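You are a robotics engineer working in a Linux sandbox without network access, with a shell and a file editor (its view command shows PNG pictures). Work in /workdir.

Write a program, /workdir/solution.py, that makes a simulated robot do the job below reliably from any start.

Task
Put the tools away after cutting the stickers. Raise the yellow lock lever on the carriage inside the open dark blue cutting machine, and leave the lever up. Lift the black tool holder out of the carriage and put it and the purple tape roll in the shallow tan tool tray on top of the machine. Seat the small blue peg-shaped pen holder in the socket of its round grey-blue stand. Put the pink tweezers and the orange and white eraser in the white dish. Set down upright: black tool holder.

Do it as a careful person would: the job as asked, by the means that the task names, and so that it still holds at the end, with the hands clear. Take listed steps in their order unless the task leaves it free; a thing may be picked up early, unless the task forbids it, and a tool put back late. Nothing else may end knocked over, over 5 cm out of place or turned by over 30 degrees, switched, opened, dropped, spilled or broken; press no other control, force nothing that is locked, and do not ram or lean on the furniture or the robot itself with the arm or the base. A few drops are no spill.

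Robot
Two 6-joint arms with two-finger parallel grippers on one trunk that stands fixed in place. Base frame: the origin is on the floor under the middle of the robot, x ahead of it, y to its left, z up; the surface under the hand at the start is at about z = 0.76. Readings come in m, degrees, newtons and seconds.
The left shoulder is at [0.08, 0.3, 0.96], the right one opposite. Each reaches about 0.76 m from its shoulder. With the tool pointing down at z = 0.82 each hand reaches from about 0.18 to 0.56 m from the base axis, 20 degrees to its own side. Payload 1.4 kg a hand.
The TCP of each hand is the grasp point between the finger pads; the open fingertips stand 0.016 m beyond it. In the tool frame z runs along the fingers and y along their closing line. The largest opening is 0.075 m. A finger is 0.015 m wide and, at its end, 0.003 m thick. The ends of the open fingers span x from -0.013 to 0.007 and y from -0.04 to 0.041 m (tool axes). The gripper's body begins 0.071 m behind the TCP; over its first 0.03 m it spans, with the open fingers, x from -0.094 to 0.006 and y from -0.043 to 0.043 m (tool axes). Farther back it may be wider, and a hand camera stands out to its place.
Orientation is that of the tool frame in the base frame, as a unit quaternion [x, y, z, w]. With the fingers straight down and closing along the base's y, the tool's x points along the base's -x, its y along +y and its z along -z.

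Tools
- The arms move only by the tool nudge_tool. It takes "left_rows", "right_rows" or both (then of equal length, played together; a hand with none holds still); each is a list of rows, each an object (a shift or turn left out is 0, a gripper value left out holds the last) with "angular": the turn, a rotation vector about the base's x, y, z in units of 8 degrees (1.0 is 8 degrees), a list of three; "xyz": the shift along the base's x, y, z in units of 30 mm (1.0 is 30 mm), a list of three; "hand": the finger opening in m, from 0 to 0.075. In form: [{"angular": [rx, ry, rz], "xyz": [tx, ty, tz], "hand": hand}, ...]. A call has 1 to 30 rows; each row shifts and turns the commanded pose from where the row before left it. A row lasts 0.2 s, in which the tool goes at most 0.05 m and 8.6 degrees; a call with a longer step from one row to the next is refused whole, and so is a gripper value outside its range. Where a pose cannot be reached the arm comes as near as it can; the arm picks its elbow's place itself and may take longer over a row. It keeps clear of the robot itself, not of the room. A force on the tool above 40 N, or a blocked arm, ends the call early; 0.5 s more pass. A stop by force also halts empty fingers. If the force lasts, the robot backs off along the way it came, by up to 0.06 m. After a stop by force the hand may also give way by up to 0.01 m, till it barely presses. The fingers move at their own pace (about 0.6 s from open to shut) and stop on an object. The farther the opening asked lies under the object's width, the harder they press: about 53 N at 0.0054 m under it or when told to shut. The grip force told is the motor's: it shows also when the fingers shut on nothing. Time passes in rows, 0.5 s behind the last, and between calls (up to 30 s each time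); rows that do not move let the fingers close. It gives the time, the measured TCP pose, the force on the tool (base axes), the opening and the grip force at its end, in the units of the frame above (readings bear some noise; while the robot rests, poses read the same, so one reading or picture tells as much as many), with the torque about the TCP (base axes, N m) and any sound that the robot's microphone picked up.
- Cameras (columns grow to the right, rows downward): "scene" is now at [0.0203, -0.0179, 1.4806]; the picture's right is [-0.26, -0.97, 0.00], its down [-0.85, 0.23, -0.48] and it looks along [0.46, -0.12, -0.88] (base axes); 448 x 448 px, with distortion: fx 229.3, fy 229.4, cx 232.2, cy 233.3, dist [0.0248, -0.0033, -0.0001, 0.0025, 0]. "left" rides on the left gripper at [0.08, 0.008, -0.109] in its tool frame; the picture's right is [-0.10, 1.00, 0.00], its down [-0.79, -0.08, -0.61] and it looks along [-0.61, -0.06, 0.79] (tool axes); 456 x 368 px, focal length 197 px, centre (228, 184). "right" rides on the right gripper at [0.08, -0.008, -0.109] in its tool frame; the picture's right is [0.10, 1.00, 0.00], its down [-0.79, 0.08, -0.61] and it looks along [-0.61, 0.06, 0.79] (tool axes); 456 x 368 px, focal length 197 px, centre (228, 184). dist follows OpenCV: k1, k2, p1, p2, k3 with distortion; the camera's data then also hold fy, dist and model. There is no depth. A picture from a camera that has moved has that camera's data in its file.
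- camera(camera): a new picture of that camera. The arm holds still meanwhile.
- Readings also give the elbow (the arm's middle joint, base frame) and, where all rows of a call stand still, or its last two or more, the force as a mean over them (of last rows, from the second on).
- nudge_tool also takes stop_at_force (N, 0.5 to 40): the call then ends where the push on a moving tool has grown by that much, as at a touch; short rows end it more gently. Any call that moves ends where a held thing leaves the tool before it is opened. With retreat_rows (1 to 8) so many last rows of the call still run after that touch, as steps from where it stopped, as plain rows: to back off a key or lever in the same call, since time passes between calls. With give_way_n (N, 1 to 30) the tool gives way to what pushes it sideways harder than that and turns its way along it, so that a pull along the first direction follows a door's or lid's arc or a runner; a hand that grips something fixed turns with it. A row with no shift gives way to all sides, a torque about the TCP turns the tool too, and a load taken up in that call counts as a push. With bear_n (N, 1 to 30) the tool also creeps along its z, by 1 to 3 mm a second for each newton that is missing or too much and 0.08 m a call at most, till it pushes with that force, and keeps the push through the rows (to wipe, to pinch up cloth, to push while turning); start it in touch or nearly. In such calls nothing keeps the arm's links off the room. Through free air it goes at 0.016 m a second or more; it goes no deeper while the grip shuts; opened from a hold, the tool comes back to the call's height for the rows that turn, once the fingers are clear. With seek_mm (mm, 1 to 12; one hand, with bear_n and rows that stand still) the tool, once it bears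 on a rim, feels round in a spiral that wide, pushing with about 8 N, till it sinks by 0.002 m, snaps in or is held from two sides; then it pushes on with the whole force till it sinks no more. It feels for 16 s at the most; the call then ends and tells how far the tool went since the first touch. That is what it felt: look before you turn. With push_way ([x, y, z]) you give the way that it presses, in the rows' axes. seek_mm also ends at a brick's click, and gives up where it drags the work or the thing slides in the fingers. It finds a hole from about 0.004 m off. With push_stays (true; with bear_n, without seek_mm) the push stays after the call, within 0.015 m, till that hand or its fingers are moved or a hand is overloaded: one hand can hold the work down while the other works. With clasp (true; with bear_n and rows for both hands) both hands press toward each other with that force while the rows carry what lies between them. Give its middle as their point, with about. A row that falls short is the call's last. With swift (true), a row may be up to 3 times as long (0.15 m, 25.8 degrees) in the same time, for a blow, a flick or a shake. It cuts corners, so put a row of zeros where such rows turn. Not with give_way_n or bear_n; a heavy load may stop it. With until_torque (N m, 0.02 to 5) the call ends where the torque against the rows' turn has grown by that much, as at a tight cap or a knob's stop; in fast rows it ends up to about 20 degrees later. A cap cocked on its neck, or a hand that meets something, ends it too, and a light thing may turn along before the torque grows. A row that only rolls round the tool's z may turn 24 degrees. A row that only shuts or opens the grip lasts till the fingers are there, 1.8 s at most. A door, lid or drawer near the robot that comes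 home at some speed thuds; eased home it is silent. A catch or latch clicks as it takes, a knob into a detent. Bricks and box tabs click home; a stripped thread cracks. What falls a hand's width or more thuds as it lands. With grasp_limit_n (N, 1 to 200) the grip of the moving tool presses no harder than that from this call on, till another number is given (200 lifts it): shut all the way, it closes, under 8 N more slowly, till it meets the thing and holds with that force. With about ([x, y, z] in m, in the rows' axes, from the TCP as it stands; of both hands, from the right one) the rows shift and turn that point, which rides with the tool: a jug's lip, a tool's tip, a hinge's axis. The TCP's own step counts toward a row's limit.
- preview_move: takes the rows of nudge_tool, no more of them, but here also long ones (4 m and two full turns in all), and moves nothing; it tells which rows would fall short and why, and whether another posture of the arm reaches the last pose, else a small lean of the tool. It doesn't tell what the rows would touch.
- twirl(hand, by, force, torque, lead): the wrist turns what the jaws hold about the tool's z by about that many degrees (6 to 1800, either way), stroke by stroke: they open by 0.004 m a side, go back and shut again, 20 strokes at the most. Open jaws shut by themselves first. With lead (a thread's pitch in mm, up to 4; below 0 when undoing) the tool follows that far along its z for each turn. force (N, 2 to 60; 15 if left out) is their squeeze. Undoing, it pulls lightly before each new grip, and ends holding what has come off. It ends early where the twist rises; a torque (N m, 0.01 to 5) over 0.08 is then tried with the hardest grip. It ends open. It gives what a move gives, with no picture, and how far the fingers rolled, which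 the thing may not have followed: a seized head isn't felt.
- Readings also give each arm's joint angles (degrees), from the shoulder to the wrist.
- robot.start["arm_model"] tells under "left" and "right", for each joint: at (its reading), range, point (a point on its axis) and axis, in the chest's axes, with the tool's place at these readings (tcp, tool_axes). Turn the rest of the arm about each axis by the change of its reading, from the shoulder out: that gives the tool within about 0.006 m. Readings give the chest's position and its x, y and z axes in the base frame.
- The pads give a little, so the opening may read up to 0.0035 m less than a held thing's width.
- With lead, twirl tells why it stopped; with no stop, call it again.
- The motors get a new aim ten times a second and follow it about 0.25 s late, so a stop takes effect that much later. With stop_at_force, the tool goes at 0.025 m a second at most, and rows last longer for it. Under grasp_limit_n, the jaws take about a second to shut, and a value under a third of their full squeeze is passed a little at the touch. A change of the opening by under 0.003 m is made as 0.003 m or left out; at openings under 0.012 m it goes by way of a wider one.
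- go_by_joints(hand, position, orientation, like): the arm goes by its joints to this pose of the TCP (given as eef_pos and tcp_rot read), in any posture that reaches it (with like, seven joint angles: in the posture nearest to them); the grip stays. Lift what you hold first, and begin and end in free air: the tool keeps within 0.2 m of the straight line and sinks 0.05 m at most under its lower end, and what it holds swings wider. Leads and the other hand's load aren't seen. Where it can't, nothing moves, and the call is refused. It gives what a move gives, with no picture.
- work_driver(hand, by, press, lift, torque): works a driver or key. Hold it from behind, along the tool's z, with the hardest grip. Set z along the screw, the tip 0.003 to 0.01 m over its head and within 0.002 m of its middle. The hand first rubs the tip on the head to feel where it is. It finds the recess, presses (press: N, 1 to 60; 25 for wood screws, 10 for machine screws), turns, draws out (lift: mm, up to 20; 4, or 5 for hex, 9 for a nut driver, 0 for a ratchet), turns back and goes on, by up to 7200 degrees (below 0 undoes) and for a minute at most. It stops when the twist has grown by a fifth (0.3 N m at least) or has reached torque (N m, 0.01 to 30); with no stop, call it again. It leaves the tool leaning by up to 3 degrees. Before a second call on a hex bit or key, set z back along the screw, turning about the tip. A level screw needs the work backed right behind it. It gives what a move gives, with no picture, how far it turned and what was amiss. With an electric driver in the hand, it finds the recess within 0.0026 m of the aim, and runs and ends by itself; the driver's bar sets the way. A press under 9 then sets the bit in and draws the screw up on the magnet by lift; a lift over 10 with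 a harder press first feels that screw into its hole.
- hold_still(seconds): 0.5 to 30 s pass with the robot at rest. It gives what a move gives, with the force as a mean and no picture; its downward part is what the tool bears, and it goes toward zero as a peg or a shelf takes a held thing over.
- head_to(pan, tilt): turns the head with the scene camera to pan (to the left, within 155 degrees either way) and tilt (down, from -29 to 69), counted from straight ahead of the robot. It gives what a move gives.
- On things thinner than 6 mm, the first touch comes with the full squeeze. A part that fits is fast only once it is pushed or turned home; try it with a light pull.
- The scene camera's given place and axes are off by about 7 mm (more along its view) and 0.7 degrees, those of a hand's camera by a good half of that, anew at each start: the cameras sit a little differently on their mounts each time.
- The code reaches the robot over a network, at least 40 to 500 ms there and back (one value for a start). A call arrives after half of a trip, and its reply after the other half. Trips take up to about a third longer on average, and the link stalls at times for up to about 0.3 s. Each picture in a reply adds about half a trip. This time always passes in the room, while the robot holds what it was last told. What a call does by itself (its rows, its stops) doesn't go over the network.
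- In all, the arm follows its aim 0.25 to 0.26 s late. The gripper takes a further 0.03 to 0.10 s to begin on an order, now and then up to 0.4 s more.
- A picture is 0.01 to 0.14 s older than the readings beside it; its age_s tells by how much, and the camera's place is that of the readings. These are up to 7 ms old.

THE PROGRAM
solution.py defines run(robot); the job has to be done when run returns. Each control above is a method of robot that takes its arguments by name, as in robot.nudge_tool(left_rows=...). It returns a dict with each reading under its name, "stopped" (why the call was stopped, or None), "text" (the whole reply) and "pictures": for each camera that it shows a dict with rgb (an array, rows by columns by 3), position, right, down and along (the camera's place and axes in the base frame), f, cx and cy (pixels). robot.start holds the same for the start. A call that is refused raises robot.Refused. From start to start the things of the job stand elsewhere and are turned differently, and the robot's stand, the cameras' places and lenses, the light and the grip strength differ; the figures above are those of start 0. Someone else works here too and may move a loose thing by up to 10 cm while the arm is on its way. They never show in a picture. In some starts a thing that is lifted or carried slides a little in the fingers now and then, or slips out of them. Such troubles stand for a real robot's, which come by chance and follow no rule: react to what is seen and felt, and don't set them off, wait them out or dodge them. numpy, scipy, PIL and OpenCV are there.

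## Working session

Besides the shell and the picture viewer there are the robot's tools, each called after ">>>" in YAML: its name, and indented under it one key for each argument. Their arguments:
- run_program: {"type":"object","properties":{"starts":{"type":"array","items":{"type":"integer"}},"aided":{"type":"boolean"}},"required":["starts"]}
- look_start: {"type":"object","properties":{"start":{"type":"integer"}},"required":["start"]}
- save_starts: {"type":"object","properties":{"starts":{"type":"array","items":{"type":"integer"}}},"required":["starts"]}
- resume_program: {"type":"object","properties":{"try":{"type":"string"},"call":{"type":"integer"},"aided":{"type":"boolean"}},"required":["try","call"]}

Start 0 reads:
t: 0.0
left_eef_pos: [0.393, 0.3002, 0.8911]
left_tcp_rot: [0.004, 1.0, 0.004, -0.009]
left_ft_force: [0.0, 0.7, 0.6]
left_ft_torque: [0.0, 0.0, -0.02]
left_gripper_width: 0.0749
left_gripper_force: 0.1
left_joint angles: [0.2, 26.4, 0.0, 92.4, 62.1, 90.5, -0.3]
left_elbow: [0.1979, 0.299, 1.1959]
right_eef_pos: [0.3983, -0.3027, 0.8849]
right_tcp_rot: [0.0, 1.0, -0.003, 0.003]
right_ft_force: [-0.4, -0.8, 0.3]
right_ft_torque: [0.03, 0.0, 0.01]
right_gripper_width: 0.0749
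right_gripper_force: 0.0
right_joint angles: [-0.2, 26.7, 0.0, 93.3, 59.7, 90.4, -0.2]
right_elbow: [0.1989, -0.301, 1.1961]
chest position: [0.0002, 0.0001, 0.9602]
chest axes: [[1.0, 0.0, 0.0], [0.0, 1.0, 0.0], [0.0, 0.0, 1.0]]
head pan, tilt: [-15.1, 61.6]
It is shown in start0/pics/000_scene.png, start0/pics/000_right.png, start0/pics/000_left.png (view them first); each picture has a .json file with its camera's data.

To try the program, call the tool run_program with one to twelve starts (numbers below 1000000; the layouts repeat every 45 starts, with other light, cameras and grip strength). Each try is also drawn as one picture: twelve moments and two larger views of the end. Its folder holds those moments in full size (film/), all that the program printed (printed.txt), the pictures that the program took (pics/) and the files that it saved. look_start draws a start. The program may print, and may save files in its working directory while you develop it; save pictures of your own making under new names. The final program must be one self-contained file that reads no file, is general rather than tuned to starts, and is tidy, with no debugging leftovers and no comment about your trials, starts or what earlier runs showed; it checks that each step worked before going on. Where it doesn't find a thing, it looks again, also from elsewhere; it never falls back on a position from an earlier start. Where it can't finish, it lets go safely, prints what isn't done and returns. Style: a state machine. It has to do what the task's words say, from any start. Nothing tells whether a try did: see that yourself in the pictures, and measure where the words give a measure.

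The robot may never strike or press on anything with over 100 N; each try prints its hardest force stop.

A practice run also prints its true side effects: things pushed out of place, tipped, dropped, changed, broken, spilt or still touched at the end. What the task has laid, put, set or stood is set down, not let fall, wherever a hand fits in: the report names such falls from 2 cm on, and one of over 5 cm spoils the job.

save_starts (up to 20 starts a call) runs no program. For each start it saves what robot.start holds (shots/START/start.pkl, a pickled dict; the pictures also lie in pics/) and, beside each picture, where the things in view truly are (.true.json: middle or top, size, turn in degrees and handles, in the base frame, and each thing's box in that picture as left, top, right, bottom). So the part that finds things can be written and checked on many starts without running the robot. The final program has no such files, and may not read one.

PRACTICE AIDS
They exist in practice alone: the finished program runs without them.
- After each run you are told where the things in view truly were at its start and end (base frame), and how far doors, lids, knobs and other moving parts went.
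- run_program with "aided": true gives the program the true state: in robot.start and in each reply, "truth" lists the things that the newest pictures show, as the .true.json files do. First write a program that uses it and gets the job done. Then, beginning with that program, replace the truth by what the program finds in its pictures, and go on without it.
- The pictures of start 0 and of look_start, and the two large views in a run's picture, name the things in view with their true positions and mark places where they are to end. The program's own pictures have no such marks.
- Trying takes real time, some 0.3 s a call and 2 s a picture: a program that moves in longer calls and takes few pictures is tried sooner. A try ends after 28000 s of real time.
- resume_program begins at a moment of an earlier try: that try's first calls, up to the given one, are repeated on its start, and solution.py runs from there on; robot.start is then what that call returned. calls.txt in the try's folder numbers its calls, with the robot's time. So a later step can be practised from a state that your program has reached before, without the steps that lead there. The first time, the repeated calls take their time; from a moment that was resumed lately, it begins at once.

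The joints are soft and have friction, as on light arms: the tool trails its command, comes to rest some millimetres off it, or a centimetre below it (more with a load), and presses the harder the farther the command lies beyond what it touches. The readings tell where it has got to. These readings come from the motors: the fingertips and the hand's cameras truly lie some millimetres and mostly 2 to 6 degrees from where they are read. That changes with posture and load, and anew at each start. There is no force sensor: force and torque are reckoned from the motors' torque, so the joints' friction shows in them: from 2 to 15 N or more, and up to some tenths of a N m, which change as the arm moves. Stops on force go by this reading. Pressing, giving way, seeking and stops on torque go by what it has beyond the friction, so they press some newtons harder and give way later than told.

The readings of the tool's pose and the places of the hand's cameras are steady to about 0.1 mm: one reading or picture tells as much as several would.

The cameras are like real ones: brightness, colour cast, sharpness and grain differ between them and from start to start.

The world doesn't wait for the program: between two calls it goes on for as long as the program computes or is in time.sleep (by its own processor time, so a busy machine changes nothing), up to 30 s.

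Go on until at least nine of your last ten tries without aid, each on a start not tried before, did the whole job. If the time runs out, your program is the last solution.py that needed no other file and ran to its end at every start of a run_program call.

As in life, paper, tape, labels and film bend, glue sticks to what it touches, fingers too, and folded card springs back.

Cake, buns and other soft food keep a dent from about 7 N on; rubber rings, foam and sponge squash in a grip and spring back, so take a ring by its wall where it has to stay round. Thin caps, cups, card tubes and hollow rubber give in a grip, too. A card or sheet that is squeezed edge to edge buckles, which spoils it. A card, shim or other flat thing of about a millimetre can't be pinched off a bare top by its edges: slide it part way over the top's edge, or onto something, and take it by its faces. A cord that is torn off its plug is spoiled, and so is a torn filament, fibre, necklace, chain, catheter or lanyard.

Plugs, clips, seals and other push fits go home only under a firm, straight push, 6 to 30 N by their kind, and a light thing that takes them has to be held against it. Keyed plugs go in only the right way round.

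```bash
cd /workdir; ls -laR . | head -50; cat start0/pics/*.json; nproc; free -g; python3 -c "import numpy, scipy, cv2, PIL; print(numpy.__version__, scipy.__version__, cv2.__version__, PIL.__version__)"; pip list 2>/dev/null
```

```text
.:
total 16
drwxr-xr-x  4 agent agent 4096 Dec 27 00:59 .
drwxr-xr-x 22 root  root  4096 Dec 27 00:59 ..
drwxr-xr-x  2 agent agent 4096 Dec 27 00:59 pics
drwxr-xr-x  3 agent agent 4096 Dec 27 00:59 start0

./pics:
total 8
drwxr-xr-x 2 agent agent 4096 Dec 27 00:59 .
drwxr-xr-x 4 agent agent 4096 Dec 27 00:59 ..

./start0:
total 12
drwxr-xr-x 3 agent agent 4096 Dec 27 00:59 .
drwxr-xr-x 4 agent agent 4096 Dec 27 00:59 ..
drwxr-xr-x 2 agent agent 4096 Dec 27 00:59 pics

./start0/pics:
total 788
drwxr-xr-x 2 agent agent   4096 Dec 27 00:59 .
drwxr-xr-x 3 agent agent   4096 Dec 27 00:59 ..
-rw-r--r-- 1 agent agent    199 Jan  1  1970 000_left.json
-rw-r--r-- 1 agent agent 208229 Jan  1  1970 000_left.png
-rw-r--r-- 1 agent agent    199 Jan  1  1970 000_right.json
-rw-r--r-- 1 agent agent 253099 Jan  1  1970 000_right.png
-rw-r--r-- 1 agent agent    278 Jan  1  1970 000_scene.json
-rw-r--r-- 1 agent agent 321522 Jan  1  1970 000_scene.png
{"position": [0.3146, 0.3076, 1.0021], "right": [0.1068, 0.9942, 0.0078], "down": [0.7972, -0.0903, 0.5969], "along": [0.5941, -0.0576, -0.8023], "f": 196.9, "cx": 228.0, "cy": 184.0, "age_s": 0.042}{"position": [0.3172, -0.3092, 0.9931], "right": [-0.0966, 0.9953, -0.0055], "down": [0.7845, 0.0795, 0.615], "along": [0.6126, 0.0552, -0.7884], "f": 196.9, "cx": 228.0, "cy": 184.0, "age_s": 0.043}{"position": [0.0203, -0.0179, 1.4806], "right": [-0.2606, -0.9654, 0.0], "down": [-0.8491, 0.2292, -0.4759], "along": [0.4595, -0.124, -0.8795], "f": 229.3, "cx": 232.2, "cy": 233.3, "fy": 229.4, "dist": [0.0248, -0.0033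, -0.0001, 0.0025, 0], "model": "radial", "age_s": 0.049}2
               total        used        free      shared  buff/cache   available
Mem:               3           0           3           0           0           3
Swap:              0           0           0
2.3.5 1.16.1 4.12.0 12.3.0
```

View /workdir/start0/pics/000_scene.png

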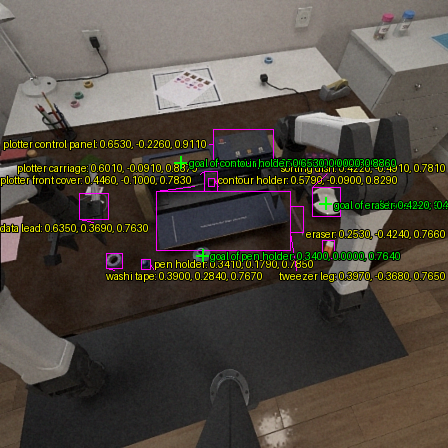

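View /workdir/start0/pics/000_right.png

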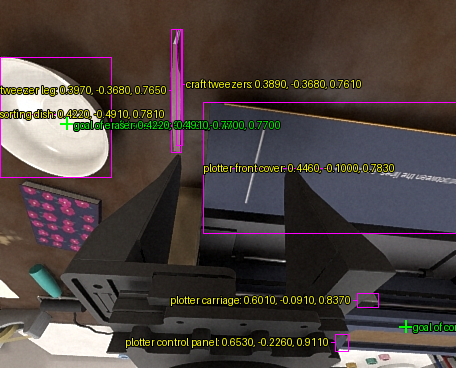

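View /workdir/start0/pics/000_left.png

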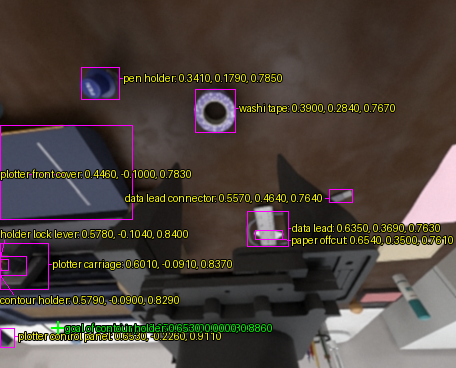

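>>> save_starts:
  starts: [0,1,2,3,4,5,6,7,8,9,10,11,12,13,14,15,16,17,18,19]

```text
shots/0: start.pkl, pics/000_scene.true.json, pics/000_right.true.json, pics/000_left.true.json
shots/1: start.pkl, pics/000_scene.true.json, pics/000_right.true.json, pics/000_left.true.json
shots/2: start.pkl, pics/000_scene.true.json, pics/000_right.true.json, pics/000_left.true.json
shots/3: start.pkl, pics/000_scene.true.json, pics/000_right.true.json, pics/000_left.true.json
shots/4: start.pkl, pics/000_scene.true.json, pics/000_right.true.json, pics/000_left.true.json
shots/5: start.pkl, pics/000_scene.true.json, pics/000_right.true.json, pics/000_left.true.json
shots/6: start.pkl, pics/000_scene.true.json, pics/000_right.true.json, pics/000_left.true.json
shots/7: start.pkl, pics/000_scene.true.json, pics/000_right.true.json, pics/000_left.true.json
shots/8: start.pkl, pics/000_scene.true.json, pics/000_right.true.json, pics/000_left.true.json
shots/9: start.pkl, pics/000_scene.true.json, pics/000_right.true.json, pics/000_left.true.json
shots/10: start.pkl, pics/000_scene.true.json, pics/000_right.true.json, pics/000_left.true.json
shots/11: start.pkl, pics/000_scene.true.json, pics/000_right.true.json, pics/000_left.true.json
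shots/12: start.pkl, pics/000_scene.true.json, pics/000_right.true.json, pics/000_left.true.json
shots/13: start.pkl, pics/000_scene.true.json, pics/000_right.true.json, pics/000_left.true.json
shots/14: start.pkl, pics/000_scene.true.json, pics/000_right.true.json, pics/000_left.true.json
shots/15: start.pkl, pics/000_scene.true.json, pics/000_right.true.json, pics/000_left.true.json
shots/16: start.pkl, pics/000_scene.true.json, pics/000_right.true.json, pics/000_left.true.json
shots/17: start.pkl, pics/000_scene.true.json, pics/000_right.true.json, pics/000_left.true.json
shots/18: start.pkl, pics/000_scene.true.json, pics/000_right.true.json, pics/000_left.true.json
shots/19: start.pkl, pics/000_scene.true.json, pics/000_right.true.json, pics/000_left.true.json
```

>>> look_start:
  start: 1

```text
t: 0.0
left_eef_pos: [0.3966, 0.3002, 0.8852]
left_tcp_rot: [0.005, 1.0, 0.003, -0.001]
left_ft_force: [-0.6, 0.3, -0.4]
left_ft_torque: [0.0, -0.04, 0.0]
left_gripper_width: 0.0749
left_gripper_force: 0.0
left_joint angles: [0.2, 26.7, 0.0, 93.3, 60.1, 90.4, -0.3]
left_elbow: [0.1988, 0.299, 1.1961]
right_eef_pos: [0.3964, -0.2996, 0.8841]
right_tcp_rot: [-0.005, 1.0, -0.003, -0.002]
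right_ft_force: [-0.5, -0.1, 0.3]
right_ft_torque: [-0.01, 0.0, 0.0]
right_gripper_width: 0.0749
right_gripper_force: 0.1
right_joint angles: [0.3, 26.8, 0.0, 93.3, 60.0, 90.4, -0.3]
right_elbow: [0.199, -0.2991, 1.196]
chest position: [0.0001, 0.0001, 0.96]
chest axes: [[1.0, 0.0, 0.0], [0.0, 1.0, 0.0], [0.0, 0.0, 1.0]]
head pan, tilt: [-1.4, 58.7]
pictures: runs/002_start1/pics/000_scene.png, runs/002_start1/pics/000_right.png, runs/002_start1/pics/000_left.png
```

```bash
cd /workdir; ls -R shots/0 runs; cat shots/0/pics/000_scene.true.json; echo; cat shots/0/pics/000_left.true.json; python3 -c "
import pickle
d=pickle.load(open('shots/0/start.pkl','rb'))
for k,v in d.items():
    if k=='pictures':
        for c,p in v.items(): print(c,{a:(b if a!='rgb' else b.shape) for a,b in p.items()})
    else: print(k,':',v)
"
```

```text
runs:
002_start1

runs/002_start1:
pics

runs/002_start1/pics:
000_left.json
000_left.png
000_right.json
000_right.png
000_scene.json
000_scene.png

shots/0:
pics
start.pkl

shots/0/pics:
000_left.json
000_left.png
000_left.true.json
000_right.json
000_right.png
000_right.true.json
000_scene.json
000_scene.png
000_scene.true.json
{"time_s": 0.0, "things": [{"name": "washi tape", "centre": [0.39, 0.284, 0.767], "size": [0.046, 0.045, 0.015], "yaw": 60.0, "tilt": 0, "foot_top_z": [0.76, 0.775], "box": [106, 253, 122, 268]}, {"name": "plotter tool tray", "top": [0.653, 0.0, 0.886], "size": [0.21, 0.068], "yaw": -90.0}, {"name": "holder lock lever", "centre": [0.578, -0.104, 0.84], "handles": [[0.571, -0.105, 0.845]], "moves": "turns", "axis": [0.0, 0.0, 1.0], "pivot": [0.592, -0.104, 0.838], "now": 0.0, "shut_open": [0.0, 75.0]}, {"name": "contour holder", "centre": [0.579, -0.09, 0.829], "size": [0.027, 0.027, 0.05], "yaw": -90.0, "tilt": 0, "foot_top_z":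 [0.804, 0.854], "box": [208, 178, 214, 186]}, {"name": "pen holder", "centre": [0.341, 0.179, 0.785], "size": [0.027, 0.027, 0.05], "yaw": 179.0, "tilt": 0, "foot_top_z": [0.76, 0.81], "box": [141, 259, 150, 269]}, {"name": "holder stand", "top": [0.34, 0.0, 0.764], "size": [0.018, 0.018], "yaw": -90.0}, {"name": "craft tweezers", "centre": [0.389, -0.368, 0.761], "size": [0.126, 0.01, 0.001], "yaw": 179.0, "tilt": 0, "foot_top_z": [0.76, 0.761]}, {"name": "sorting dish", "centre": [0.422, -0.491, 0.781], "size": [0.12, 0.117, 0.041], "yaw": 41.0, "tilt": 0, "foot_top_z": [0.76, 0.801], "box": [312, 187, 340, 216]}, {"name": "eraser", "centre": [0.253, -0.424, 0.766], "size": [0.062, 0.022, 0.012], "yaw": -42.0, "tilt": 0, "foot_top_z": [0.76, 0.772], "box": [322, 240, 334, 258]}, {"name": "tweezer leg", "centre": [0.397, -0.368, 0.765], "moves": "turns", "axis": [-0.03, -1.0, 0.0], "pivot": [0.452, -0.369, 0.761], "now": -0.0, "shut_open": [0.0, 3.0], "box": [290, 206, 303, 232]}, {"name": "plotter front cover", "centre": [0.446, -0.1, 0.783], "handles": [[0.378, -0.093, 0.793]], "moves": "turns", "axis": [0.0, -1.0, 0.0], "pivot": [0.512, -0.1, 0.782], "now": 119.6, "shut_open": [0.0, 120.0], "box": [156, 191, 290, 250]}, {"name": "data lead connector", "centre": [0.557, 0.464, 0.764], "size": [0.04, 0.015, 0.008], "yaw": 117.0, "tilt": 0, "foot_top_z": [0.76, 0.767]}, {"name": "plotter control panel", "centre": [0.653, -0.226, 0.911], "handles": [[0.702, -0.216, 0.922]], "moves": "turns", "axis": [0.0, -1.0, 0.0], "pivot": [0.609, -0.226, 0.899], "now": 12.0, "shut_open": [12.0, 62.0], "box": [213, 129, 273, 163]}, {"name": "data lead", "centre": [0.635, 0.369, 0.763], "corners": [[0.688, 0.327, 0.763], [0.649, 0.444, 0.763], [0.567, 0.446, 0.763], [0.611, 0.315, 0.763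]], "top_z": 0.763, "box": [79, 193, 108, 219]}, {"name": "paper offcut", "centre": [0.654, 0.35, 0.761], "corners": [[0.682, 0.36, 0.76], [0.658, 0.379, 0.76], [0.627, 0.341, 0.76], [0.65, 0.322, 0.76]], "top_z": 0.761, "own_corners": [[0.658, 0.379, 0.76], [0.627, 0.341, 0.76], [0.65, 0.322, 0.76], [0.682, 0.36, 0.76]], "lies_open": 1.0}, {"name": "plotter carriage", "centre": [0.601, -0.091, 0.837], "moves": "slides", "axis": [0.0, -1.0, 0.0], "now": 0.09, "shut_open": [-0.052, 0.252], "box": [204, 171, 217, 191]}]}
{"time_s": 0.0, "things": [{"name": "washi tape", "centre": [0.39, 0.284, 0.767], "size": [0.046, 0.045, 0.015], "yaw": 60.0, "tilt": 0, "foot_top_z": [0.76, 0.775], "box": [195, 89, 235, 132]}, {"name": "plotter tool tray", "top": [0.653, 0.0, 0.886], "size": [0.21, 0.068], "yaw": -90.0}, {"name": "holder lock lever", "centre": [0.578, -0.104, 0.84], "handles": [[0.571, -0.105, 0.845]], "moves": "turns", "axis": [0.0, 0.0, 1.0], "pivot": [0.592, -0.104, 0.838], "now": 0.0, "shut_open": [0.0, 75.0], "box": [0, 259, 8, 270]}, {"name": "contour holder", "centre": [0.579, -0.09, 0.829], "size": [0.027, 0.027, 0.05], "yaw": -90.0, "tilt": 0, "foot_top_z": [0.804, 0.854], "box": [0, 256, 26, 275]}, {"name": "pen holder", "centre": [0.341, 0.179, 0.785], "size": [0.027, 0.027, 0.05], "yaw": 179.0, "tilt": 0, "foot_top_z": [0.76, 0.81], "box": [81, 67, 119, 99]}, {"name": "holder stand", "top": [0.34, 0.0, 0.764], "size": [0.018, 0.018], "yaw": -90.0}, {"name": "craft tweezers", "centre": [0.389, -0.368, 0.761], "size": [0.126, 0.01, 0.001], "yaw": 179.0, "tilt": 0, "foot_top_z": [0.76, 0.761]}, {"name": "sorting dish", "centre": [0.422, -0.491, 0.781], "size": [0.12, 0.117, 0.041], "yaw": 41.0, "tilt": 0, "foot_top_z": [0.76, 0.801]}, {"name": "eraser", "centre":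 [0.253, -0.424, 0.766], "size": [0.062, 0.022, 0.012], "yaw": -42.0, "tilt": 0, "foot_top_z": [0.76, 0.772]}, {"name": "tweezer leg", "centre": [0.397, -0.368, 0.765], "moves": "turns", "axis": [-0.03, -1.0, 0.0], "pivot": [0.452, -0.369, 0.761], "now": -0.0, "shut_open": [0.0, 3.0]}, {"name": "plotter front cover", "centre": [0.446, -0.1, 0.783], "handles": [[0.378, -0.093, 0.793]], "moves": "turns", "axis": [0.0, -1.0, 0.0], "pivot": [0.512, -0.1, 0.782], "now": 119.6, "shut_open": [0.0, 120.0], "box": [0, 125, 132, 219]}, {"name": "data lead connector", "centre": [0.557, 0.464, 0.764], "size": [0.04, 0.015, 0.008], "yaw": 117.0, "tilt": 0, "foot_top_z": [0.76, 0.767], "box": [329, 189, 352, 202]}, {"name": "plotter control panel", "centre": [0.653, -0.226, 0.911], "handles": [[0.702, -0.216, 0.922]], "moves": "turns", "axis": [0.0, -1.0, 0.0], "pivot": [0.609, -0.226, 0.899], "now": 12.0, "shut_open": [12.0, 62.0], "box": [0, 328, 14, 347]}, {"name": "data lead", "centre": [0.635, 0.369, 0.763], "corners": [[0.688, 0.327, 0.763], [0.649, 0.444, 0.763], [0.567, 0.446, 0.763], [0.611, 0.315, 0.763]], "top_z": 0.763, "box": [247, 211, 288, 246]}, {"name": "paper offcut", "centre": [0.654, 0.35, 0.761], "corners": [[0.682, 0.36, 0.76], [0.658, 0.379, 0.76], [0.627, 0.341, 0.76], [0.65, 0.322, 0.76]], "top_z": 0.761, "own_corners": [[0.658, 0.379, 0.76], [0.627, 0.341, 0.76], [0.65, 0.322, 0.76], [0.682, 0.36, 0.76]], "lies_open": 1.0, "box": [255, 230, 282, 239]}, {"name": "plotter carriage", "centre": [0.601, -0.091, 0.837], "moves": "slides", "axis": [0.0, -1.0, 0.0], "now": 0.09, "shut_open": [-0.052, 0.252], "box": [0, 243, 48, 289]}]}stopped : None
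text : t: 0.0
left_eef_pos: [0.393, 0.3002, 0.8911]
left_tcp_rot: [0.004, 1.0, 0.004, -0.009]
left_ft_force: [0.0, 0.7, 0.6]
left_ft_torque: [0.0, 0.0, -0.02]
left_gripper_width: 0.0749
left_gripper_force: 0.1
left_joint angles: [0.2, 26.4, 0.0, 92.4, 62.1, 90.5, -0.3]
left_elbow: [0.1979, 0.299, 1.1959]
right_eef_pos: [0.3983, -0.3027, 0.8849]
right_tcp_rot: [0.0, 1.0, -0.003, 0.003]
right_ft_force: [-0.4, -0.8, 0.3]
right_ft_torque: [0.03, 0.0, 0.01]
right_gripper_width: 0.0749
right_gripper_force: 0.0
right_joint angles: [-0.2, 26.7, 0.0, 93.3, 59.7, 90.4, -0.2]
right_elbow: [0.1989, -0.301, 1.1961]
chest position: [0.0002, 0.0001, 0.9602]
chest axes: [[1.0, 0.0, 0.0], [0.0, 1.0, 0.0], [0.0, 0.0, 1.0]]
head pan, tilt: [-15.1, 61.6]
t : 0.0
left_eef_pos : [0.393, 0.3002, 0.8911]
left_tcp_rot : [0.004, 1.0, 0.004, -0.009]
left_ft_force : [0.0, 0.7, 0.6]
left_ft_torque : [0.0, 0.0, -0.02]
left_gripper_width : 0.0749
left_gripper_force : 0.1
left_joint angles : [0.2, 26.4, 0.0, 92.4, 62.1, 90.5, -0.3]
left_elbow : [0.1979, 0.299, 1.1959]
right_eef_pos : [0.3983, -0.3027, 0.8849]
right_tcp_rot : [0.0, 1.0, -0.003, 0.003]
right_ft_force : [-0.4, -0.8, 0.3]
right_ft_torque : [0.03, 0.0, 0.01]
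right_gripper_width : 0.0749
right_gripper_force : 0.0
right_joint angles : [-0.2, 26.7, 0.0, 93.3, 59.7, 90.4, -0.2]
right_elbow : [0.1989, -0.301, 1.1961]
chest position : [0.0002, 0.0001, 0.9602]
chest axes : [[1.0, 0.0, 0.0], [0.0, 1.0, 0.0], [0.0, 0.0, 1.0]]
head pan, tilt : [-15.1, 61.6]
scene {'position': array([ 0.0203, -0.0179,  1.4806]), 'right': array([-0.2606, -0.9654,  0.    ]), 'down': array([-0.8491,  0.2292, -0.4759]), 'along': array([ 0.4595, -0.124 , -0.8795]), 'f': 229.3, 'cx': 232.2, 'cy': 233.3, 'fy': 229.4, 'dist': array([ 0.0248, -0.0033, -0.0001,  0.0025,  0.    ]), 'model': 'radial', 'age_s': 0.049, 'rgb': (448, 448, 3)}
right {'position': array([ 0.3172, -0.3092,  0.9931]), 'right': array([-0.0966,  0.9953, -0.0055]), 'down': array([0.7845, 0.0795, 0.615 ]), 'along': array([ 0.6126,  0.0552, -0.7884]), 'f': 196.9, 'cx': 228.0, 'cy': 184.0, 'age_s': 0.043, 'rgb': (368, 456, 3)}
left {'position': array([0.3146, 0.3076, 1.0021]), 'right': array([0.1068, 0.9942, 0.0078]), 'down': array([ 0.7972, -0.0903,  0.5969]), 'along': array([ 0.5941, -0.0576, -0.8023]), 'f': 196.9, 'cx': 228.0, 'cy': 184.0, 'age_s': 0.042, 'rgb': (368, 456, 3)}
arm_model : {'left': {'at': [0.24, 26.43, 0.0, 92.44, 62.09, 90.47, -0.25], 'range': [[-148.0, 173.0], [-88.0, 118.0], [0.0, 0.0], [2.0, 175.0], [-88.0, 88.0], [2.0, 178.0], [-118.0, 118.0]], 'point': [[0.06, 0.3, -0.0409], [0.08, 0.2999, 0.0], [0.08, 0.2999, 0.0], [0.1975, 0.2994, 0.2364], [0.441, 0.2984, 0.1707], [0.4793, 0.2982, 0.096], [0.4392, 0.2987, 0.0614]], 'axis': [[0.0, 0.0, -1.0], [0.0042, 1.0, 0.0], [0.0, 0.0, 0.0], [0.0042, 1.0, 0.0], [0.0042, 1.0, 0.0], [0.9999, -0.0042, -0.0168], [0.0167, -0.0083, 0.9998]], 'slides': [False, False, False, False, False, False, False], 'tcp': [0.393, 0.3002, -0.0688], 'tool_axes':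 [[-0.9998, 0.0087, 0.0168], [0.0088, 0.9999, 0.0082], [-0.0167, 0.0083, -0.9998]]}, 'right': {'at': [-0.22, 26.75, 0.0, 93.26, 59.68, 90.38, -0.21], 'range': [[-148.0, 173.0], [-88.0, 118.0], [0.0, 0.0], [2.0, 175.0], [-88.0, 88.0], [2.0, 178.0], [-118.0, 118.0]], 'point': [[0.06, -0.3, -0.0409], [0.08, -0.3001, 0.0], [0.08, -0.3001, 0.0], [0.1988, -0.3005, 0.2358], [0.441, -0.3015, 0.1652], [0.4809, -0.3016, 0.0914], [0.4416, -0.3017, 0.0559]], 'axis': [[0.0, 0.0, 1.0], [0.0039, 1.0, 0.0], [0.0, 0.0, 0.0], [0.0039, 1.0, 0.0], [0.0039, 1.0, 0.0], [-1.0, 0.0039, -0.0054], [0.0054, -0.0066, -1.0]], 'slides': [False, False, False, False, False, False, False], 'tcp': [0.3983, -0.3026, -0.0753], 'tool_axes': [[-1.0, 0.0002, -0.0054], [0.0002, 1.0, -0.0066], [0.0054, -0.0066, -1.0]]}}
```

>>> save_starts:
  starts: [20,21,22,23,24,25,26,27,28,29,30,31,32,33,34,35,36,37,38,39]

```text
shots/20: start.pkl, pics/000_scene.true.json, pics/000_right.true.json, pics/000_left.true.json
shots/21: start.pkl, pics/000_scene.true.json, pics/000_right.true.json, pics/000_left.true.json
shots/22: start.pkl, pics/000_scene.true.json, pics/000_right.true.json, pics/000_left.true.json
shots/23: start.pkl, pics/000_scene.true.json, pics/000_right.true.json, pics/000_left.true.json
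shots/24: start.pkl, pics/000_scene.true.json, pics/000_right.true.json, pics/000_left.true.json
shots/25: start.pkl, pics/000_scene.true.json, pics/000_right.true.json, pics/000_left.true.json
shots/26: start.pkl, pics/000_scene.true.json, pics/000_right.true.json, pics/000_left.true.json
shots/27: start.pkl, pics/000_scene.true.json, pics/000_right.true.json, pics/000_left.true.json
shots/28: start.pkl, pics/000_scene.true.json, pics/000_right.true.json, pics/000_left.true.json
shots/29: start.pkl, pics/000_scene.true.json, pics/000_right.true.json, pics/000_left.true.json
shots/30: start.pkl, pics/000_scene.true.json, pics/000_right.true.json, pics/000_left.true.json
shots/31: start.pkl, pics/000_scene.true.json, pics/000_right.true.json, pics/000_left.true.json
shots/32: start.pkl, pics/000_scene.true.json, pics/000_right.true.json, pics/000_left.true.json
shots/33: start.pkl, pics/000_scene.true.json, pics/000_right.true.json, pics/000_left.true.json
shots/34: start.pkl, pics/000_scene.true.json, pics/000_right.true.json, pics/000_left.true.json
shots/35: start.pkl, pics/000_scene.true.json, pics/000_right.true.json, pics/000_left.true.json
shots/36: start.pkl, pics/000_scene.true.json, pics/000_right.true.json, pics/000_left.true.json
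shots/37: start.pkl, pics/000_scene.true.json, pics/000_right.true.json, pics/000_left.true.json
shots/38: start.pkl, pics/000_scene.true.json, pics/000_right.true.json, pics/000_left.true.json
shots/39: start.pkl, pics/000_scene.true.json, pics/000_right.true.json, pics/000_left.true.json
```

```bash
cd /workdir; mkdir -p dev view; cat > dev/tab.py <<'E'
import json,glob,pickle,numpy as np
for s in range(45):
    try: d=pickle.load(open(f'shots/{s}/start.pkl','rb'))
    except: continue
    T={}
    for c in ['scene','left','right']:
        for t in json.load(open(f'shots/{s}/pics/000_{c}.true.json'))['things']: T[t['name']]=t
    def g(n):
        t=T.get(n)
        if not t: return '   -none-   '
        p=t.get('centre',t.get('top'))
        return '%.3f %6.3f %.3f %4s'%(*p,int(t['yaw']) if 'yaw' in t else '')
    print(s,'|'.join(g(n) for n in ['plotter tool tray','contour holder','washi tape','pen holder','holder stand','craft tweezers','sorting dish','eraser']), d['head pan, tilt'])
    if s<45: print('     ',[ (n) for n in T if n not in ['plotter tool tray','contour holder','washi tape','pen holder','holder stand','craft tweezers','sorting dish','eraser','holder lock lever','tweezer leg','plotter front cover','plotter control panel','plotter carriage']], [T[n]['size'] for n in ['washi tape','sorting dish','eraser','craft tweezers','pen holder'] if n in T])
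E
python3 dev/tab.py
python3 -c "
from PIL import Image
import pickle
for k in range(2):
  im=Image.new('RGB',(448*4,448*3))
  for i in range(12):
    d=pickle.load(open(f'shots/{k*12+i}/start.pkl','rb'))
    im.paste(Image.fromarray(d['pictures']['scene']['rgb']),(448*(i%4),448*(i//4)))
  im.save(f'view/m{k}.png')
"
```

```text
0 0.653  0.000 0.886  -90|0.579 -0.090 0.829  -90|0.390  0.284 0.767   60|0.341  0.179 0.785  179|0.340  0.000 0.764  -90|0.389 -0.368 0.761  179|0.422 -0.491 0.781   41|0.253 -0.424 0.766  -42 [-15.1, 61.6]
      ['data lead connector', 'data lead', 'paper offcut'] [[0.046, 0.045, 0.015], [0.12, 0.117, 0.041], [0.062, 0.022, 0.012], [0.126, 0.01, 0.001], [0.027, 0.027, 0.05]]
1 0.753  0.100 0.886  -90|0.679  0.010 0.829  -90|0.502  0.254 0.767  180|0.506  0.341 0.785   30|0.440  0.100 0.775  -90|0.360 -0.187 0.761  -96|0.513 -0.330 0.781   79|0.351 -0.307 0.766 -121 [-1.4, 58.7]
      ['notebook cover', 'feed key', 'data lead connector'] [[0.046, 0.045, 0.015], [0.12, 0.117, 0.041], [0.062, 0.022, 0.012], [0.126, 0.01, 0.001], [0.027, 0.027, 0.05]]
2 0.674  0.179 0.886  -45|0.685  0.063 0.829  -45|0.334  0.262 0.767  -43|0.382  0.112 0.772   51|0.453 -0.042 0.775  -45|0.605 -0.303 0.761  -30|0.820 -0.322 0.781 -129|   -none-    [-5.9, 51.4]
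      ['data lead', 'paper offcut', 'data lead connector', 'steel ruler', 'gift tag'] [[0.046, 0.045, 0.015], [0.12, 0.117, 0.041], [0.126, 0.01, 0.001], [0.027, 0.027, 0.05]]
3 0.753  0.100 0.886  -90|0.679  0.010 0.829  -90|0.427  0.295 0.767   25|0.349  0.241 0.785   82|0.440  0.100 0.775  -90|0.383 -0.230 0.761   97|0.504 -0.373 0.781 -180|0.356 -0.423 0.766  -34 [-10.6, 52.5]
      ['start key', 'notebook cover', 'feed key', 'data lead connector'] [[0.046, 0.045, 0.015], [0.12, 0.117, 0.041], [0.062, 0.022, 0.012], [0.126, 0.01, 0.001], [0.027, 0.027, 0.05]]
4 0.703  0.050 0.886  -90|0.629 -0.040 0.829  -90|0.422  0.251 0.767 -163|0.292  0.211 0.785  -35|0.390  0.050 0.775  -90|0.417 -0.292 0.761   -9|0.455 -0.408 0.781  176|0.269 -0.457 0.766   80 [-14.7, 58.2]
      ['feed key', 'data lead connector', 'data lead'] [[0.046, 0.045, 0.015], [0.12, 0.117, 0.041], [0.062, 0.022, 0.012], [0.126, 0.01, 0.001], [0.027, 0.027, 0.05]]
5 0.753  0.100 0.886  -90|0.679  0.010 0.829  -90|0.500  0.358 0.767  178|0.353  0.309 0.785  113|0.440  0.100 0.775  -90|0.406 -0.066 0.761  -68|0.476 -0.317 0.781   38|0.340 -0.260 0.766   38 [-1.1, 54.2]
      ['start key', 'notebook cover', 'flowered notebook', 'feed key'] [[0.046, 0.045, 0.015], [0.12, 0.117, 0.041], [0.062, 0.022, 0.012], [0.126, 0.01, 0.001], [0.027, 0.027, 0.05]]
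6 0.653  0.300 0.886  -90|0.579  0.210 0.829  -90|0.344  0.533 0.767   -1|0.454  0.491 0.785    7|0.340  0.300 0.775  -90|   -none-   |0.402 -0.196 0.781    1|0.427 -0.099 0.766   21 [14.6, 57.0]
      ['notebook cover', 'flowered notebook', 'small parcel', 'home key', 'data lead'] [[0.046, 0.045, 0.015], [0.12, 0.117, 0.041], [0.062, 0.022, 0.012], [0.027, 0.027, 0.05]]
7 0.753  0.150 0.886  -90|0.679  0.060 0.829  -90|0.464  0.474 0.767   81|0.438  0.232 0.785   30|0.440  0.150 0.775  -90|0.441 -0.046 0.761  -93|0.495 -0.294 0.781  115|0.359 -0.190 0.766 -161 [3.4, 53.6]
      ['notebook cover', 'flowered notebook', 'start key'] [[0.046, 0.045, 0.015], [0.12, 0.117, 0.041], [0.062, 0.022, 0.012], [0.126, 0.01, 0.001], [0.027, 0.027, 0.05]]
8 0.753  0.100 0.886  -90|0.679  0.010 0.829  -90|0.578  0.430 0.767  132|0.482  0.326 0.785  101|0.440  0.100 0.775  -90|0.441 -0.208 0.761   99|0.530 -0.468 0.781  118|0.464 -0.339 0.766  162 [-3.5, 54.6]
      ['data lead connector', 'notebook cover', 'feed key'] [[0.046, 0.045, 0.015], [0.12, 0.117, 0.041], [0.062, 0.022, 0.012], [0.126, 0.01, 0.001], [0.027, 0.027, 0.05]]
9 0.653  0.200 0.886  -90|0.579  0.110 0.829  -90|0.474  0.424 0.767 -109|0.282  0.271 0.785 -106|0.340  0.200 0.764  -90|   -none-   |0.411 -0.354 0.781 -130|0.345 -0.138 0.766    3 [-0.4, 61.6]
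      ['notebook cover', 'flowered notebook', 'home key', 'data lead connector', 'start key', 'feed key', 'small parcel'] [[0.046, 0.045, 0.015], [0.12, 0.117, 0.041], [0.062, 0.022, 0.012], [0.027, 0.027, 0.05]]
10 0.703  0.150 0.886  -90|0.629  0.060 0.829  -90|0.476  0.432 0.767  -50|0.279  0.263 0.785  174|0.390  0.150 0.764  -90|0.511 -0.271 0.761   76|0.405 -0.396 0.781 -166|0.387 -0.280 0.766   -9 [-1.7, 54.9]
      ['notebook cover', 'flowered notebook', 'home key', 'data lead connector', 'start key', 'feed key'] [[0.046, 0.045, 0.015], [0.12, 0.117, 0.041], [0.062, 0.022, 0.012], [0.126, 0.01, 0.001], [0.027, 0.027, 0.05]]
11 0.653  0.100 0.886  -90|0.579  0.010 0.829  -90|0.432  0.402 0.767  132|0.254  0.317 0.785  101|0.340  0.100 0.775  -90|0.269 -0.184 0.761 -100|0.414 -0.403 0.781 -159|0.250 -0.288 0.766 -166 [-4.6, 62.8]
      ['start key', 'notebook cover', 'flowered notebook', 'feed key'] [[0.046, 0.045, 0.015], [0.12, 0.117, 0.041], [0.062, 0.022, 0.012], [0.126, 0.01, 0.001], [0.027, 0.027, 0.05]]
12 0.803  0.150 0.886  -90|0.729  0.060 0.829  -90|0.553  0.500 0.767  -46|0.416  0.201 0.785 -162|0.490  0.150 0.775  -90|0.457 -0.084 0.761  103|0.490 -0.385 0.781  164|0.468 -0.243 0.766  -47 [1.1, 53.0]
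      ['notebook cover', 'flowered notebook'] [[0.046, 0.045, 0.015], [0.12, 0.117, 0.041], [0.062, 0.022, 0.012], [0.126, 0.01, 0.001], [0.027, 0.027, 0.05]]
13 0.753  0.100 0.886  -90|0.679  0.010 0.829  -90|0.424  0.402 0.767 -107|0.519  0.323 0.785   24|0.440  0.100 0.775  -90|0.374 -0.130 0.761 -135|0.508 -0.298 0.781  109|0.379 -0.224 0.766  -77 [4.1, 48.7]
      ['start key', 'notebook cover', 'feed key', 'data lead connector'] [[0.046, 0.045, 0.015], [0.12, 0.117, 0.041], [0.062, 0.022, 0.012], [0.126, 0.01, 0.001], [0.027, 0.027, 0.05]]
14 0.753  0.100 0.886  -90|0.679  0.010 0.829  -90|0.629  0.372 0.767 -125|0.364  0.292 0.785   90|0.440  0.100 0.764  -90|0.374 -0.096 0.761 -117|0.546 -0.387 0.781  178|0.446 -0.222 0.766  149 [-5.3, 51.5]
      ['data lead connector', 'start key', 'notebook cover', 'feed key'] [[0.046, 0.045, 0.015], [0.12, 0.117, 0.041], [0.062, 0.022, 0.012], [0.126, 0.01, 0.001], [0.027, 0.027, 0.05]]
15 0.753  0.100 0.886  -90|0.679  0.010 0.829  -90|0.418  0.260 0.767  -15|0.419  0.174 0.785 -138|0.440  0.100 0.775  -90|0.414 -0.245 0.761  180|0.524 -0.405 0.781   96|0.400 -0.374 0.766  -32 [-13.2, 57.7]
      ['notebook cover', 'data lead connector', 'data lead'] [[0.046, 0.045, 0.015], [0.12, 0.117, 0.041], [0.062, 0.022, 0.012], [0.126, 0.01, 0.001], [0.027, 0.027, 0.05]]
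16 0.703  0.050 0.886  -90|0.629 -0.040 0.829  -90|0.524  0.270 0.767   84|0.294  0.217 0.785   -7|0.390  0.050 0.775  -90|0.328 -0.159 0.761  -64|0.490 -0.402 0.781   -4|0.273 -0.416 0.766   88 [-12.1, 55.2]
      ['data lead connector', 'data lead', 'notebook cover'] [[0.046, 0.045, 0.015], [0.12, 0.117, 0.041], [0.062, 0.022, 0.012], [0.126, 0.01, 0.001], [0.027, 0.027, 0.05]]
17 0.653  0.100 0.886  -90|0.579  0.010 0.829  -90|0.286  0.305 0.767 -145|0.382  0.339 0.785 -173|0.340  0.100 0.775  -90|0.344 -0.096 0.761 -103|0.397 -0.311 0.781 -178|0.289 -0.322 0.766  -41 [1.8, 54.7]
      ['start key', 'notebook cover', 'flowered notebook', 'feed key'] [[0.046, 0.045, 0.015], [0.12, 0.117, 0.041], [0.062, 0.022, 0.012], [0.126, 0.01, 0.001], [0.027, 0.027, 0.05]]
18 0.703  0.050 0.886  -90|0.629 -0.040 0.829  -90|0.451  0.355 0.767  -14|0.303  0.140 0.785   81|0.390  0.050 0.775  -90|0.337 -0.174 0.761 -108|0.468 -0.358 0.781  -93|0.291 -0.329 0.766  170 [-3.2, 52.0]
      ['data lead connector', 'data lead', 'notebook cover'] [[0.046, 0.045, 0.015], [0.12, 0.117, 0.041], [0.062, 0.022, 0.012], [0.126, 0.01, 0.001], [0.027, 0.027, 0.05]]
19 0.753  0.100 0.886  -90|0.679  0.010 0.829  -90|0.608  0.346 0.767  149|0.423  0.307 0.785  -22|0.440  0.100 0.764  -90|0.363 -0.071 0.761  -31|0.512 -0.316 0.781 -117|0.435 -0.422 0.766  173 [-7.0, 57.2]
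      ['data lead connector', 'start key', 'notebook cover', 'flowered notebook', 'feed key'] [[0.046, 0.045, 0.015], [0.12, 0.117, 0.041], [0.062, 0.022, 0.012], [0.126, 0.01, 0.001], [0.027, 0.027, 0.05]]
20 0.803  0.150 0.886  -90|0.729  0.060 0.829  -90|0.432  0.420 0.767  -72|0.545  0.306 0.785 -159|0.490  0.150 0.775  -90|0.417 -0.184 0.761  141|0.563 -0.393 0.781  -64|0.434 -0.342 0.766 -129 [3.9, 55.9]
      ['notebook cover', 'flowered notebook', 'home key'] [[0.046, 0.045, 0.015], [0.12, 0.117, 0.041], [0.062, 0.022, 0.012], [0.126, 0.01, 0.001], [0.027, 0.027, 0.05]]
21 0.653  0.200 0.886  -90|0.579  0.110 0.829  -90|0.514  0.432 0.767   53|0.252  0.291 0.785 -155|0.340  0.200 0.764  -90|0.266 -0.228 0.761  -13|0.407 -0.232 0.781   74|0.327 -0.372 0.766   49 [-2.5, 56.2]
      ['notebook cover', 'flowered notebook', 'data lead connector', 'home key', 'start key', 'data lead'] [[0.046, 0.045, 0.015], [0.12, 0.117, 0.041], [0.062, 0.022, 0.012], [0.126, 0.01, 0.001], [0.027, 0.027, 0.05]]
22 0.803  0.150 0.886  -90|0.729  0.060 0.829  -90|0.418  0.355 0.767 -103|0.487  0.399 0.785  151|0.490  0.150 0.775  -90|0.452 -0.093 0.761  -21|0.457 -0.222 0.781   21|0.451 -0.344 0.766  175 [2.5, 44.7]
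      ['notebook cover', 'flowered notebook', 'start key'] [[0.046, 0.045, 0.015], [0.12, 0.117, 0.041], [0.062, 0.022, 0.012], [0.126, 0.01, 0.001], [0.027, 0.027, 0.05]]
23 0.703  0.050 0.886  -90|0.629 -0.040 0.829  -90|0.495  0.249 0.767 -162|0.299  0.172 0.772  -68|0.390  0.050 0.775  -90|0.340 -0.079 0.761  -73|0.449 -0.406 0.781  179|0.335 -0.357 0.766   52 [-11.3, 57.4]
      ['feed key', 'data lead connector', 'data lead'] [[0.046, 0.045, 0.015], [0.12, 0.117, 0.041], [0.062, 0.022, 0.012], [0.126, 0.01, 0.001], [0.027, 0.027, 0.05]]
24 0.753  0.100 0.886  -90|0.679  0.010 0.829  -90|0.470  0.392 0.767   21|0.360  0.219 0.785   95|0.440  0.100 0.764  -90|0.453 -0.185 0.761   80|0.506 -0.352 0.781  -94|0.345 -0.310 0.766  118 [2.0, 60.3]
      ['data lead connector', 'start key', 'notebook cover', 'feed key'] [[0.046, 0.045, 0.015], [0.12, 0.117, 0.041], [0.062, 0.022, 0.012], [0.126, 0.01, 0.001], [0.027, 0.027, 0.05]]
25    -none-   |0.544  0.558 0.829  -45|0.117  0.670 0.767  -44|0.193  0.596 0.785   50|0.311  0.453 0.775  -45|0.485  0.152 0.761   89|0.690  0.156 0.781  -42|0.656  0.008 0.766 -102 [37.9, 43.0]
      ['feed key', 'start key', 'home key', 'craft plotter'] [[0.046, 0.045, 0.015], [0.12, 0.117, 0.041], [0.062, 0.022, 0.012], [0.126, 0.01, 0.001], [0.027, 0.027, 0.05]]
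26 0.603  0.320 0.886  -45|0.615  0.204 0.829  -45|0.267  0.241 0.767   14|0.247  0.067 0.785  177|0.382  0.099 0.775  -45|   -none-   |0.798 -0.185 0.781   54|0.709 -0.351 0.766   17 [-1.5, 56.0]
      ['craft plotter', 'data lead', 'steel ruler', 'start key'] [[0.046, 0.045, 0.015], [0.12, 0.117, 0.041], [0.062, 0.022, 0.012], [0.027, 0.027, 0.05]]
27 0.753  0.100 0.886  -90|0.679  0.010 0.829  -90|0.549  0.336 0.767 -147|0.336  0.125 0.785  131|0.440  0.100 0.764  -90|0.412 -0.108 0.761    8|0.477 -0.412 0.781  -70|0.348 -0.390 0.766  110 [-8.3, 52.2]
      ['data lead connector', 'notebook cover', 'data lead'] [[0.046, 0.045, 0.015], [0.12, 0.117, 0.041], [0.062, 0.022, 0.012], [0.126, 0.01, 0.001], [0.027, 0.027, 0.05]]
28 0.703  0.150 0.886  -90|0.629  0.060 0.829  -90|0.451  0.380 0.767  151|0.329  0.176 0.785  173|0.390  0.150 0.775  -90|0.349 -0.169 0.761  168|0.391 -0.353 0.781 -161|0.270 -0.244 0.766  -79 [-3.2, 51.2]
      ['notebook cover', 'flowered notebook', 'home key', 'start key'] [[0.046, 0.045, 0.015], [0.12, 0.117, 0.041], [0.062, 0.022, 0.012], [0.126, 0.01, 0.001], [0.027, 0.027, 0.05]]
29 0.703  0.150 0.886  -90|0.629  0.060 0.829  -90|0.443  0.504 0.767    9|0.412  0.338 0.785  -70|0.390  0.150 0.775  -90|0.324 -0.214 0.761   35|0.478 -0.361 0.781  -46|0.310 -0.376 0.766 -106 [1.1, 49.7]
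      ['notebook cover', 'flowered notebook', 'home key', 'start key'] [[0.046, 0.045, 0.015], [0.12, 0.117, 0.041], [0.062, 0.022, 0.012], [0.126, 0.01, 0.001], [0.027, 0.027, 0.05]]
30 0.653  0.100 0.886  -90|0.579  0.010 0.829  -90|0.411  0.407 0.767   32|0.387  0.316 0.785 -117|0.340  0.100 0.775  -90|0.345 -0.131 0.761   79|0.445 -0.366 0.781  175|0.327 -0.380 0.766  102 [2.2, 62.7]
      ['start key', 'notebook cover', 'flowered notebook', 'feed key'] [[0.046, 0.045, 0.015], [0.12, 0.117, 0.041], [0.062, 0.022, 0.012], [0.126, 0.01, 0.001], [0.027, 0.027, 0.05]]
31 0.753  0.100 0.886  -90|0.679  0.010 0.829  -90|0.464  0.365 0.767  -61|0.376  0.203 0.785  161|0.440  0.100 0.775  -90|0.394 -0.207 0.761  113|0.498 -0.426 0.781  135|0.328 -0.254 0.766  -62 [-6.8, 46.9]
      ['start key', 'notebook cover', 'feed key', 'data lead connector'] [[0.046, 0.045, 0.015], [0.12, 0.117, 0.041], [0.062, 0.022, 0.012], [0.126, 0.01, 0.001], [0.027, 0.027, 0.05]]
32 0.753  0.100 0.886  -90|0.679  0.010 0.829  -90|0.449  0.390 0.767  134|0.388  0.203 0.785  -61|0.440  0.100 0.775  -90|0.366 -0.147 0.761   37|0.510 -0.367 0.781   86|0.341 -0.433 0.766  147 [-2.7, 48.2]
      ['notebook cover', 'data lead connector', 'data lead'] [[0.046, 0.045, 0.015], [0.12, 0.117, 0.041], [0.062, 0.022, 0.012], [0.126, 0.01, 0.001], [0.027, 0.027, 0.05]]
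33 0.703  0.150 0.886  -90|0.629  0.060 0.829  -90|0.508  0.326 0.767 -124|0.369  0.386 0.785 -124|0.390  0.150 0.764  -90|0.309 -0.159 0.761  -92|0.475 -0.310 0.781   77|0.376 -0.413 0.766 -166 [3.4, 59.5]
      ['notebook cover', 'flowered notebook', 'home key', 'start key', 'feed key'] [[0.046, 0.045, 0.015], [0.12, 0.117, 0.041], [0.062, 0.022, 0.012], [0.126, 0.01, 0.001], [0.027, 0.027, 0.05]]
34 0.603  0.250 0.886  -90|0.529  0.160 0.829  -90|0.397  0.551 0.767   11|0.308  0.480 0.785  101|0.290  0.250 0.775  -90|   -none-   |0.307 -0.137 0.781 -165|0.232 -0.255 0.766  -31 [14.1, 65.6]
      ['notebook cover', 'flowered notebook', 'small parcel', 'data lead connector', 'home key', 'data lead'] [[0.046, 0.045, 0.015], [0.12, 0.117, 0.041], [0.062, 0.022, 0.012], [0.027, 0.027, 0.05]]
35 0.753  0.100 0.886  -90|0.679  0.010 0.829  -90|0.452  0.349 0.767   98|0.371  0.313 0.785  -31|0.440  0.100 0.775  -90|0.411 -0.185 0.761 -167|0.528 -0.418 0.781   -8|0.415 -0.382 0.766 -166 [-4.0, 54.1]
      ['notebook cover', 'feed key', 'data lead connector'] [[0.046, 0.045, 0.015], [0.12, 0.117, 0.041], [0.062, 0.022, 0.012], [0.126, 0.01, 0.001], [0.027, 0.027, 0.05]]
36 0.703  0.150 0.886  -90|0.629  0.060 0.829  -90|0.494  0.395 0.767   17|0.302  0.288 0.785 -118|0.390  0.150 0.764  -90|0.352 -0.143 0.761   15|0.450 -0.367 0.781 -132|0.318 -0.206 0.766  166 [-2.5, 53.6]
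      ['notebook cover', 'flowered notebook', 'data lead connector', 'start key', 'feed key'] [[0.046, 0.045, 0.015], [0.12, 0.117, 0.041], [0.062, 0.022, 0.012], [0.126, 0.01, 0.001], [0.027, 0.027, 0.05]]
37 0.753  0.100 0.886  -90|0.679  0.010 0.829  -90|0.610  0.397 0.767 -120|0.372  0.242 0.785  -93|0.440  0.100 0.764  -90|0.377 -0.217 0.761   30|0.512 -0.363 0.781  152|0.373 -0.391 0.766   22 [-3.1, 48.6]
      ['data lead connector', 'notebook cover', 'flowered notebook', 'feed key'] [[0.046, 0.045, 0.015], [0.12, 0.117, 0.041], [0.062, 0.022, 0.012], [0.126, 0.01, 0.001], [0.027, 0.027, 0.05]]
38 0.703  0.100 0.886  -90|0.629  0.010 0.829  -90|0.308  0.314 0.767   18|0.361  0.175 0.785 -107|0.390  0.100 0.775  -90|0.306 -0.187 0.761  -15|0.485 -0.379 0.781  -67|0.343 -0.460 0.766  140 [-6.0, 54.1]
      ['notebook cover', 'flowered notebook', 'data lead'] [[0.046, 0.045, 0.015], [0.12, 0.117, 0.041], [0.062, 0.022, 0.012], [0.126, 0.01, 0.001], [0.027, 0.027, 0.05]]
39 0.653  0.100 0.886  -90|0.579  0.010 0.829  -90|0.280  0.226 0.767  -71|0.383  0.258 0.785   28|0.340  0.100 0.775  -90|0.282 -0.118 0.761  -74|0.392 -0.304 0.781  141|0.250 -0.395 0.766  160 [-11.3, 56.2]
      ['start key', 'notebook cover', 'flowered notebook', 'feed key'] [[0.046, 0.045, 0.015], [0.12, 0.117, 0.041], [0.062, 0.022, 0.012], [0.126, 0.01, 0.001], [0.027, 0.027, 0.05]]
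```

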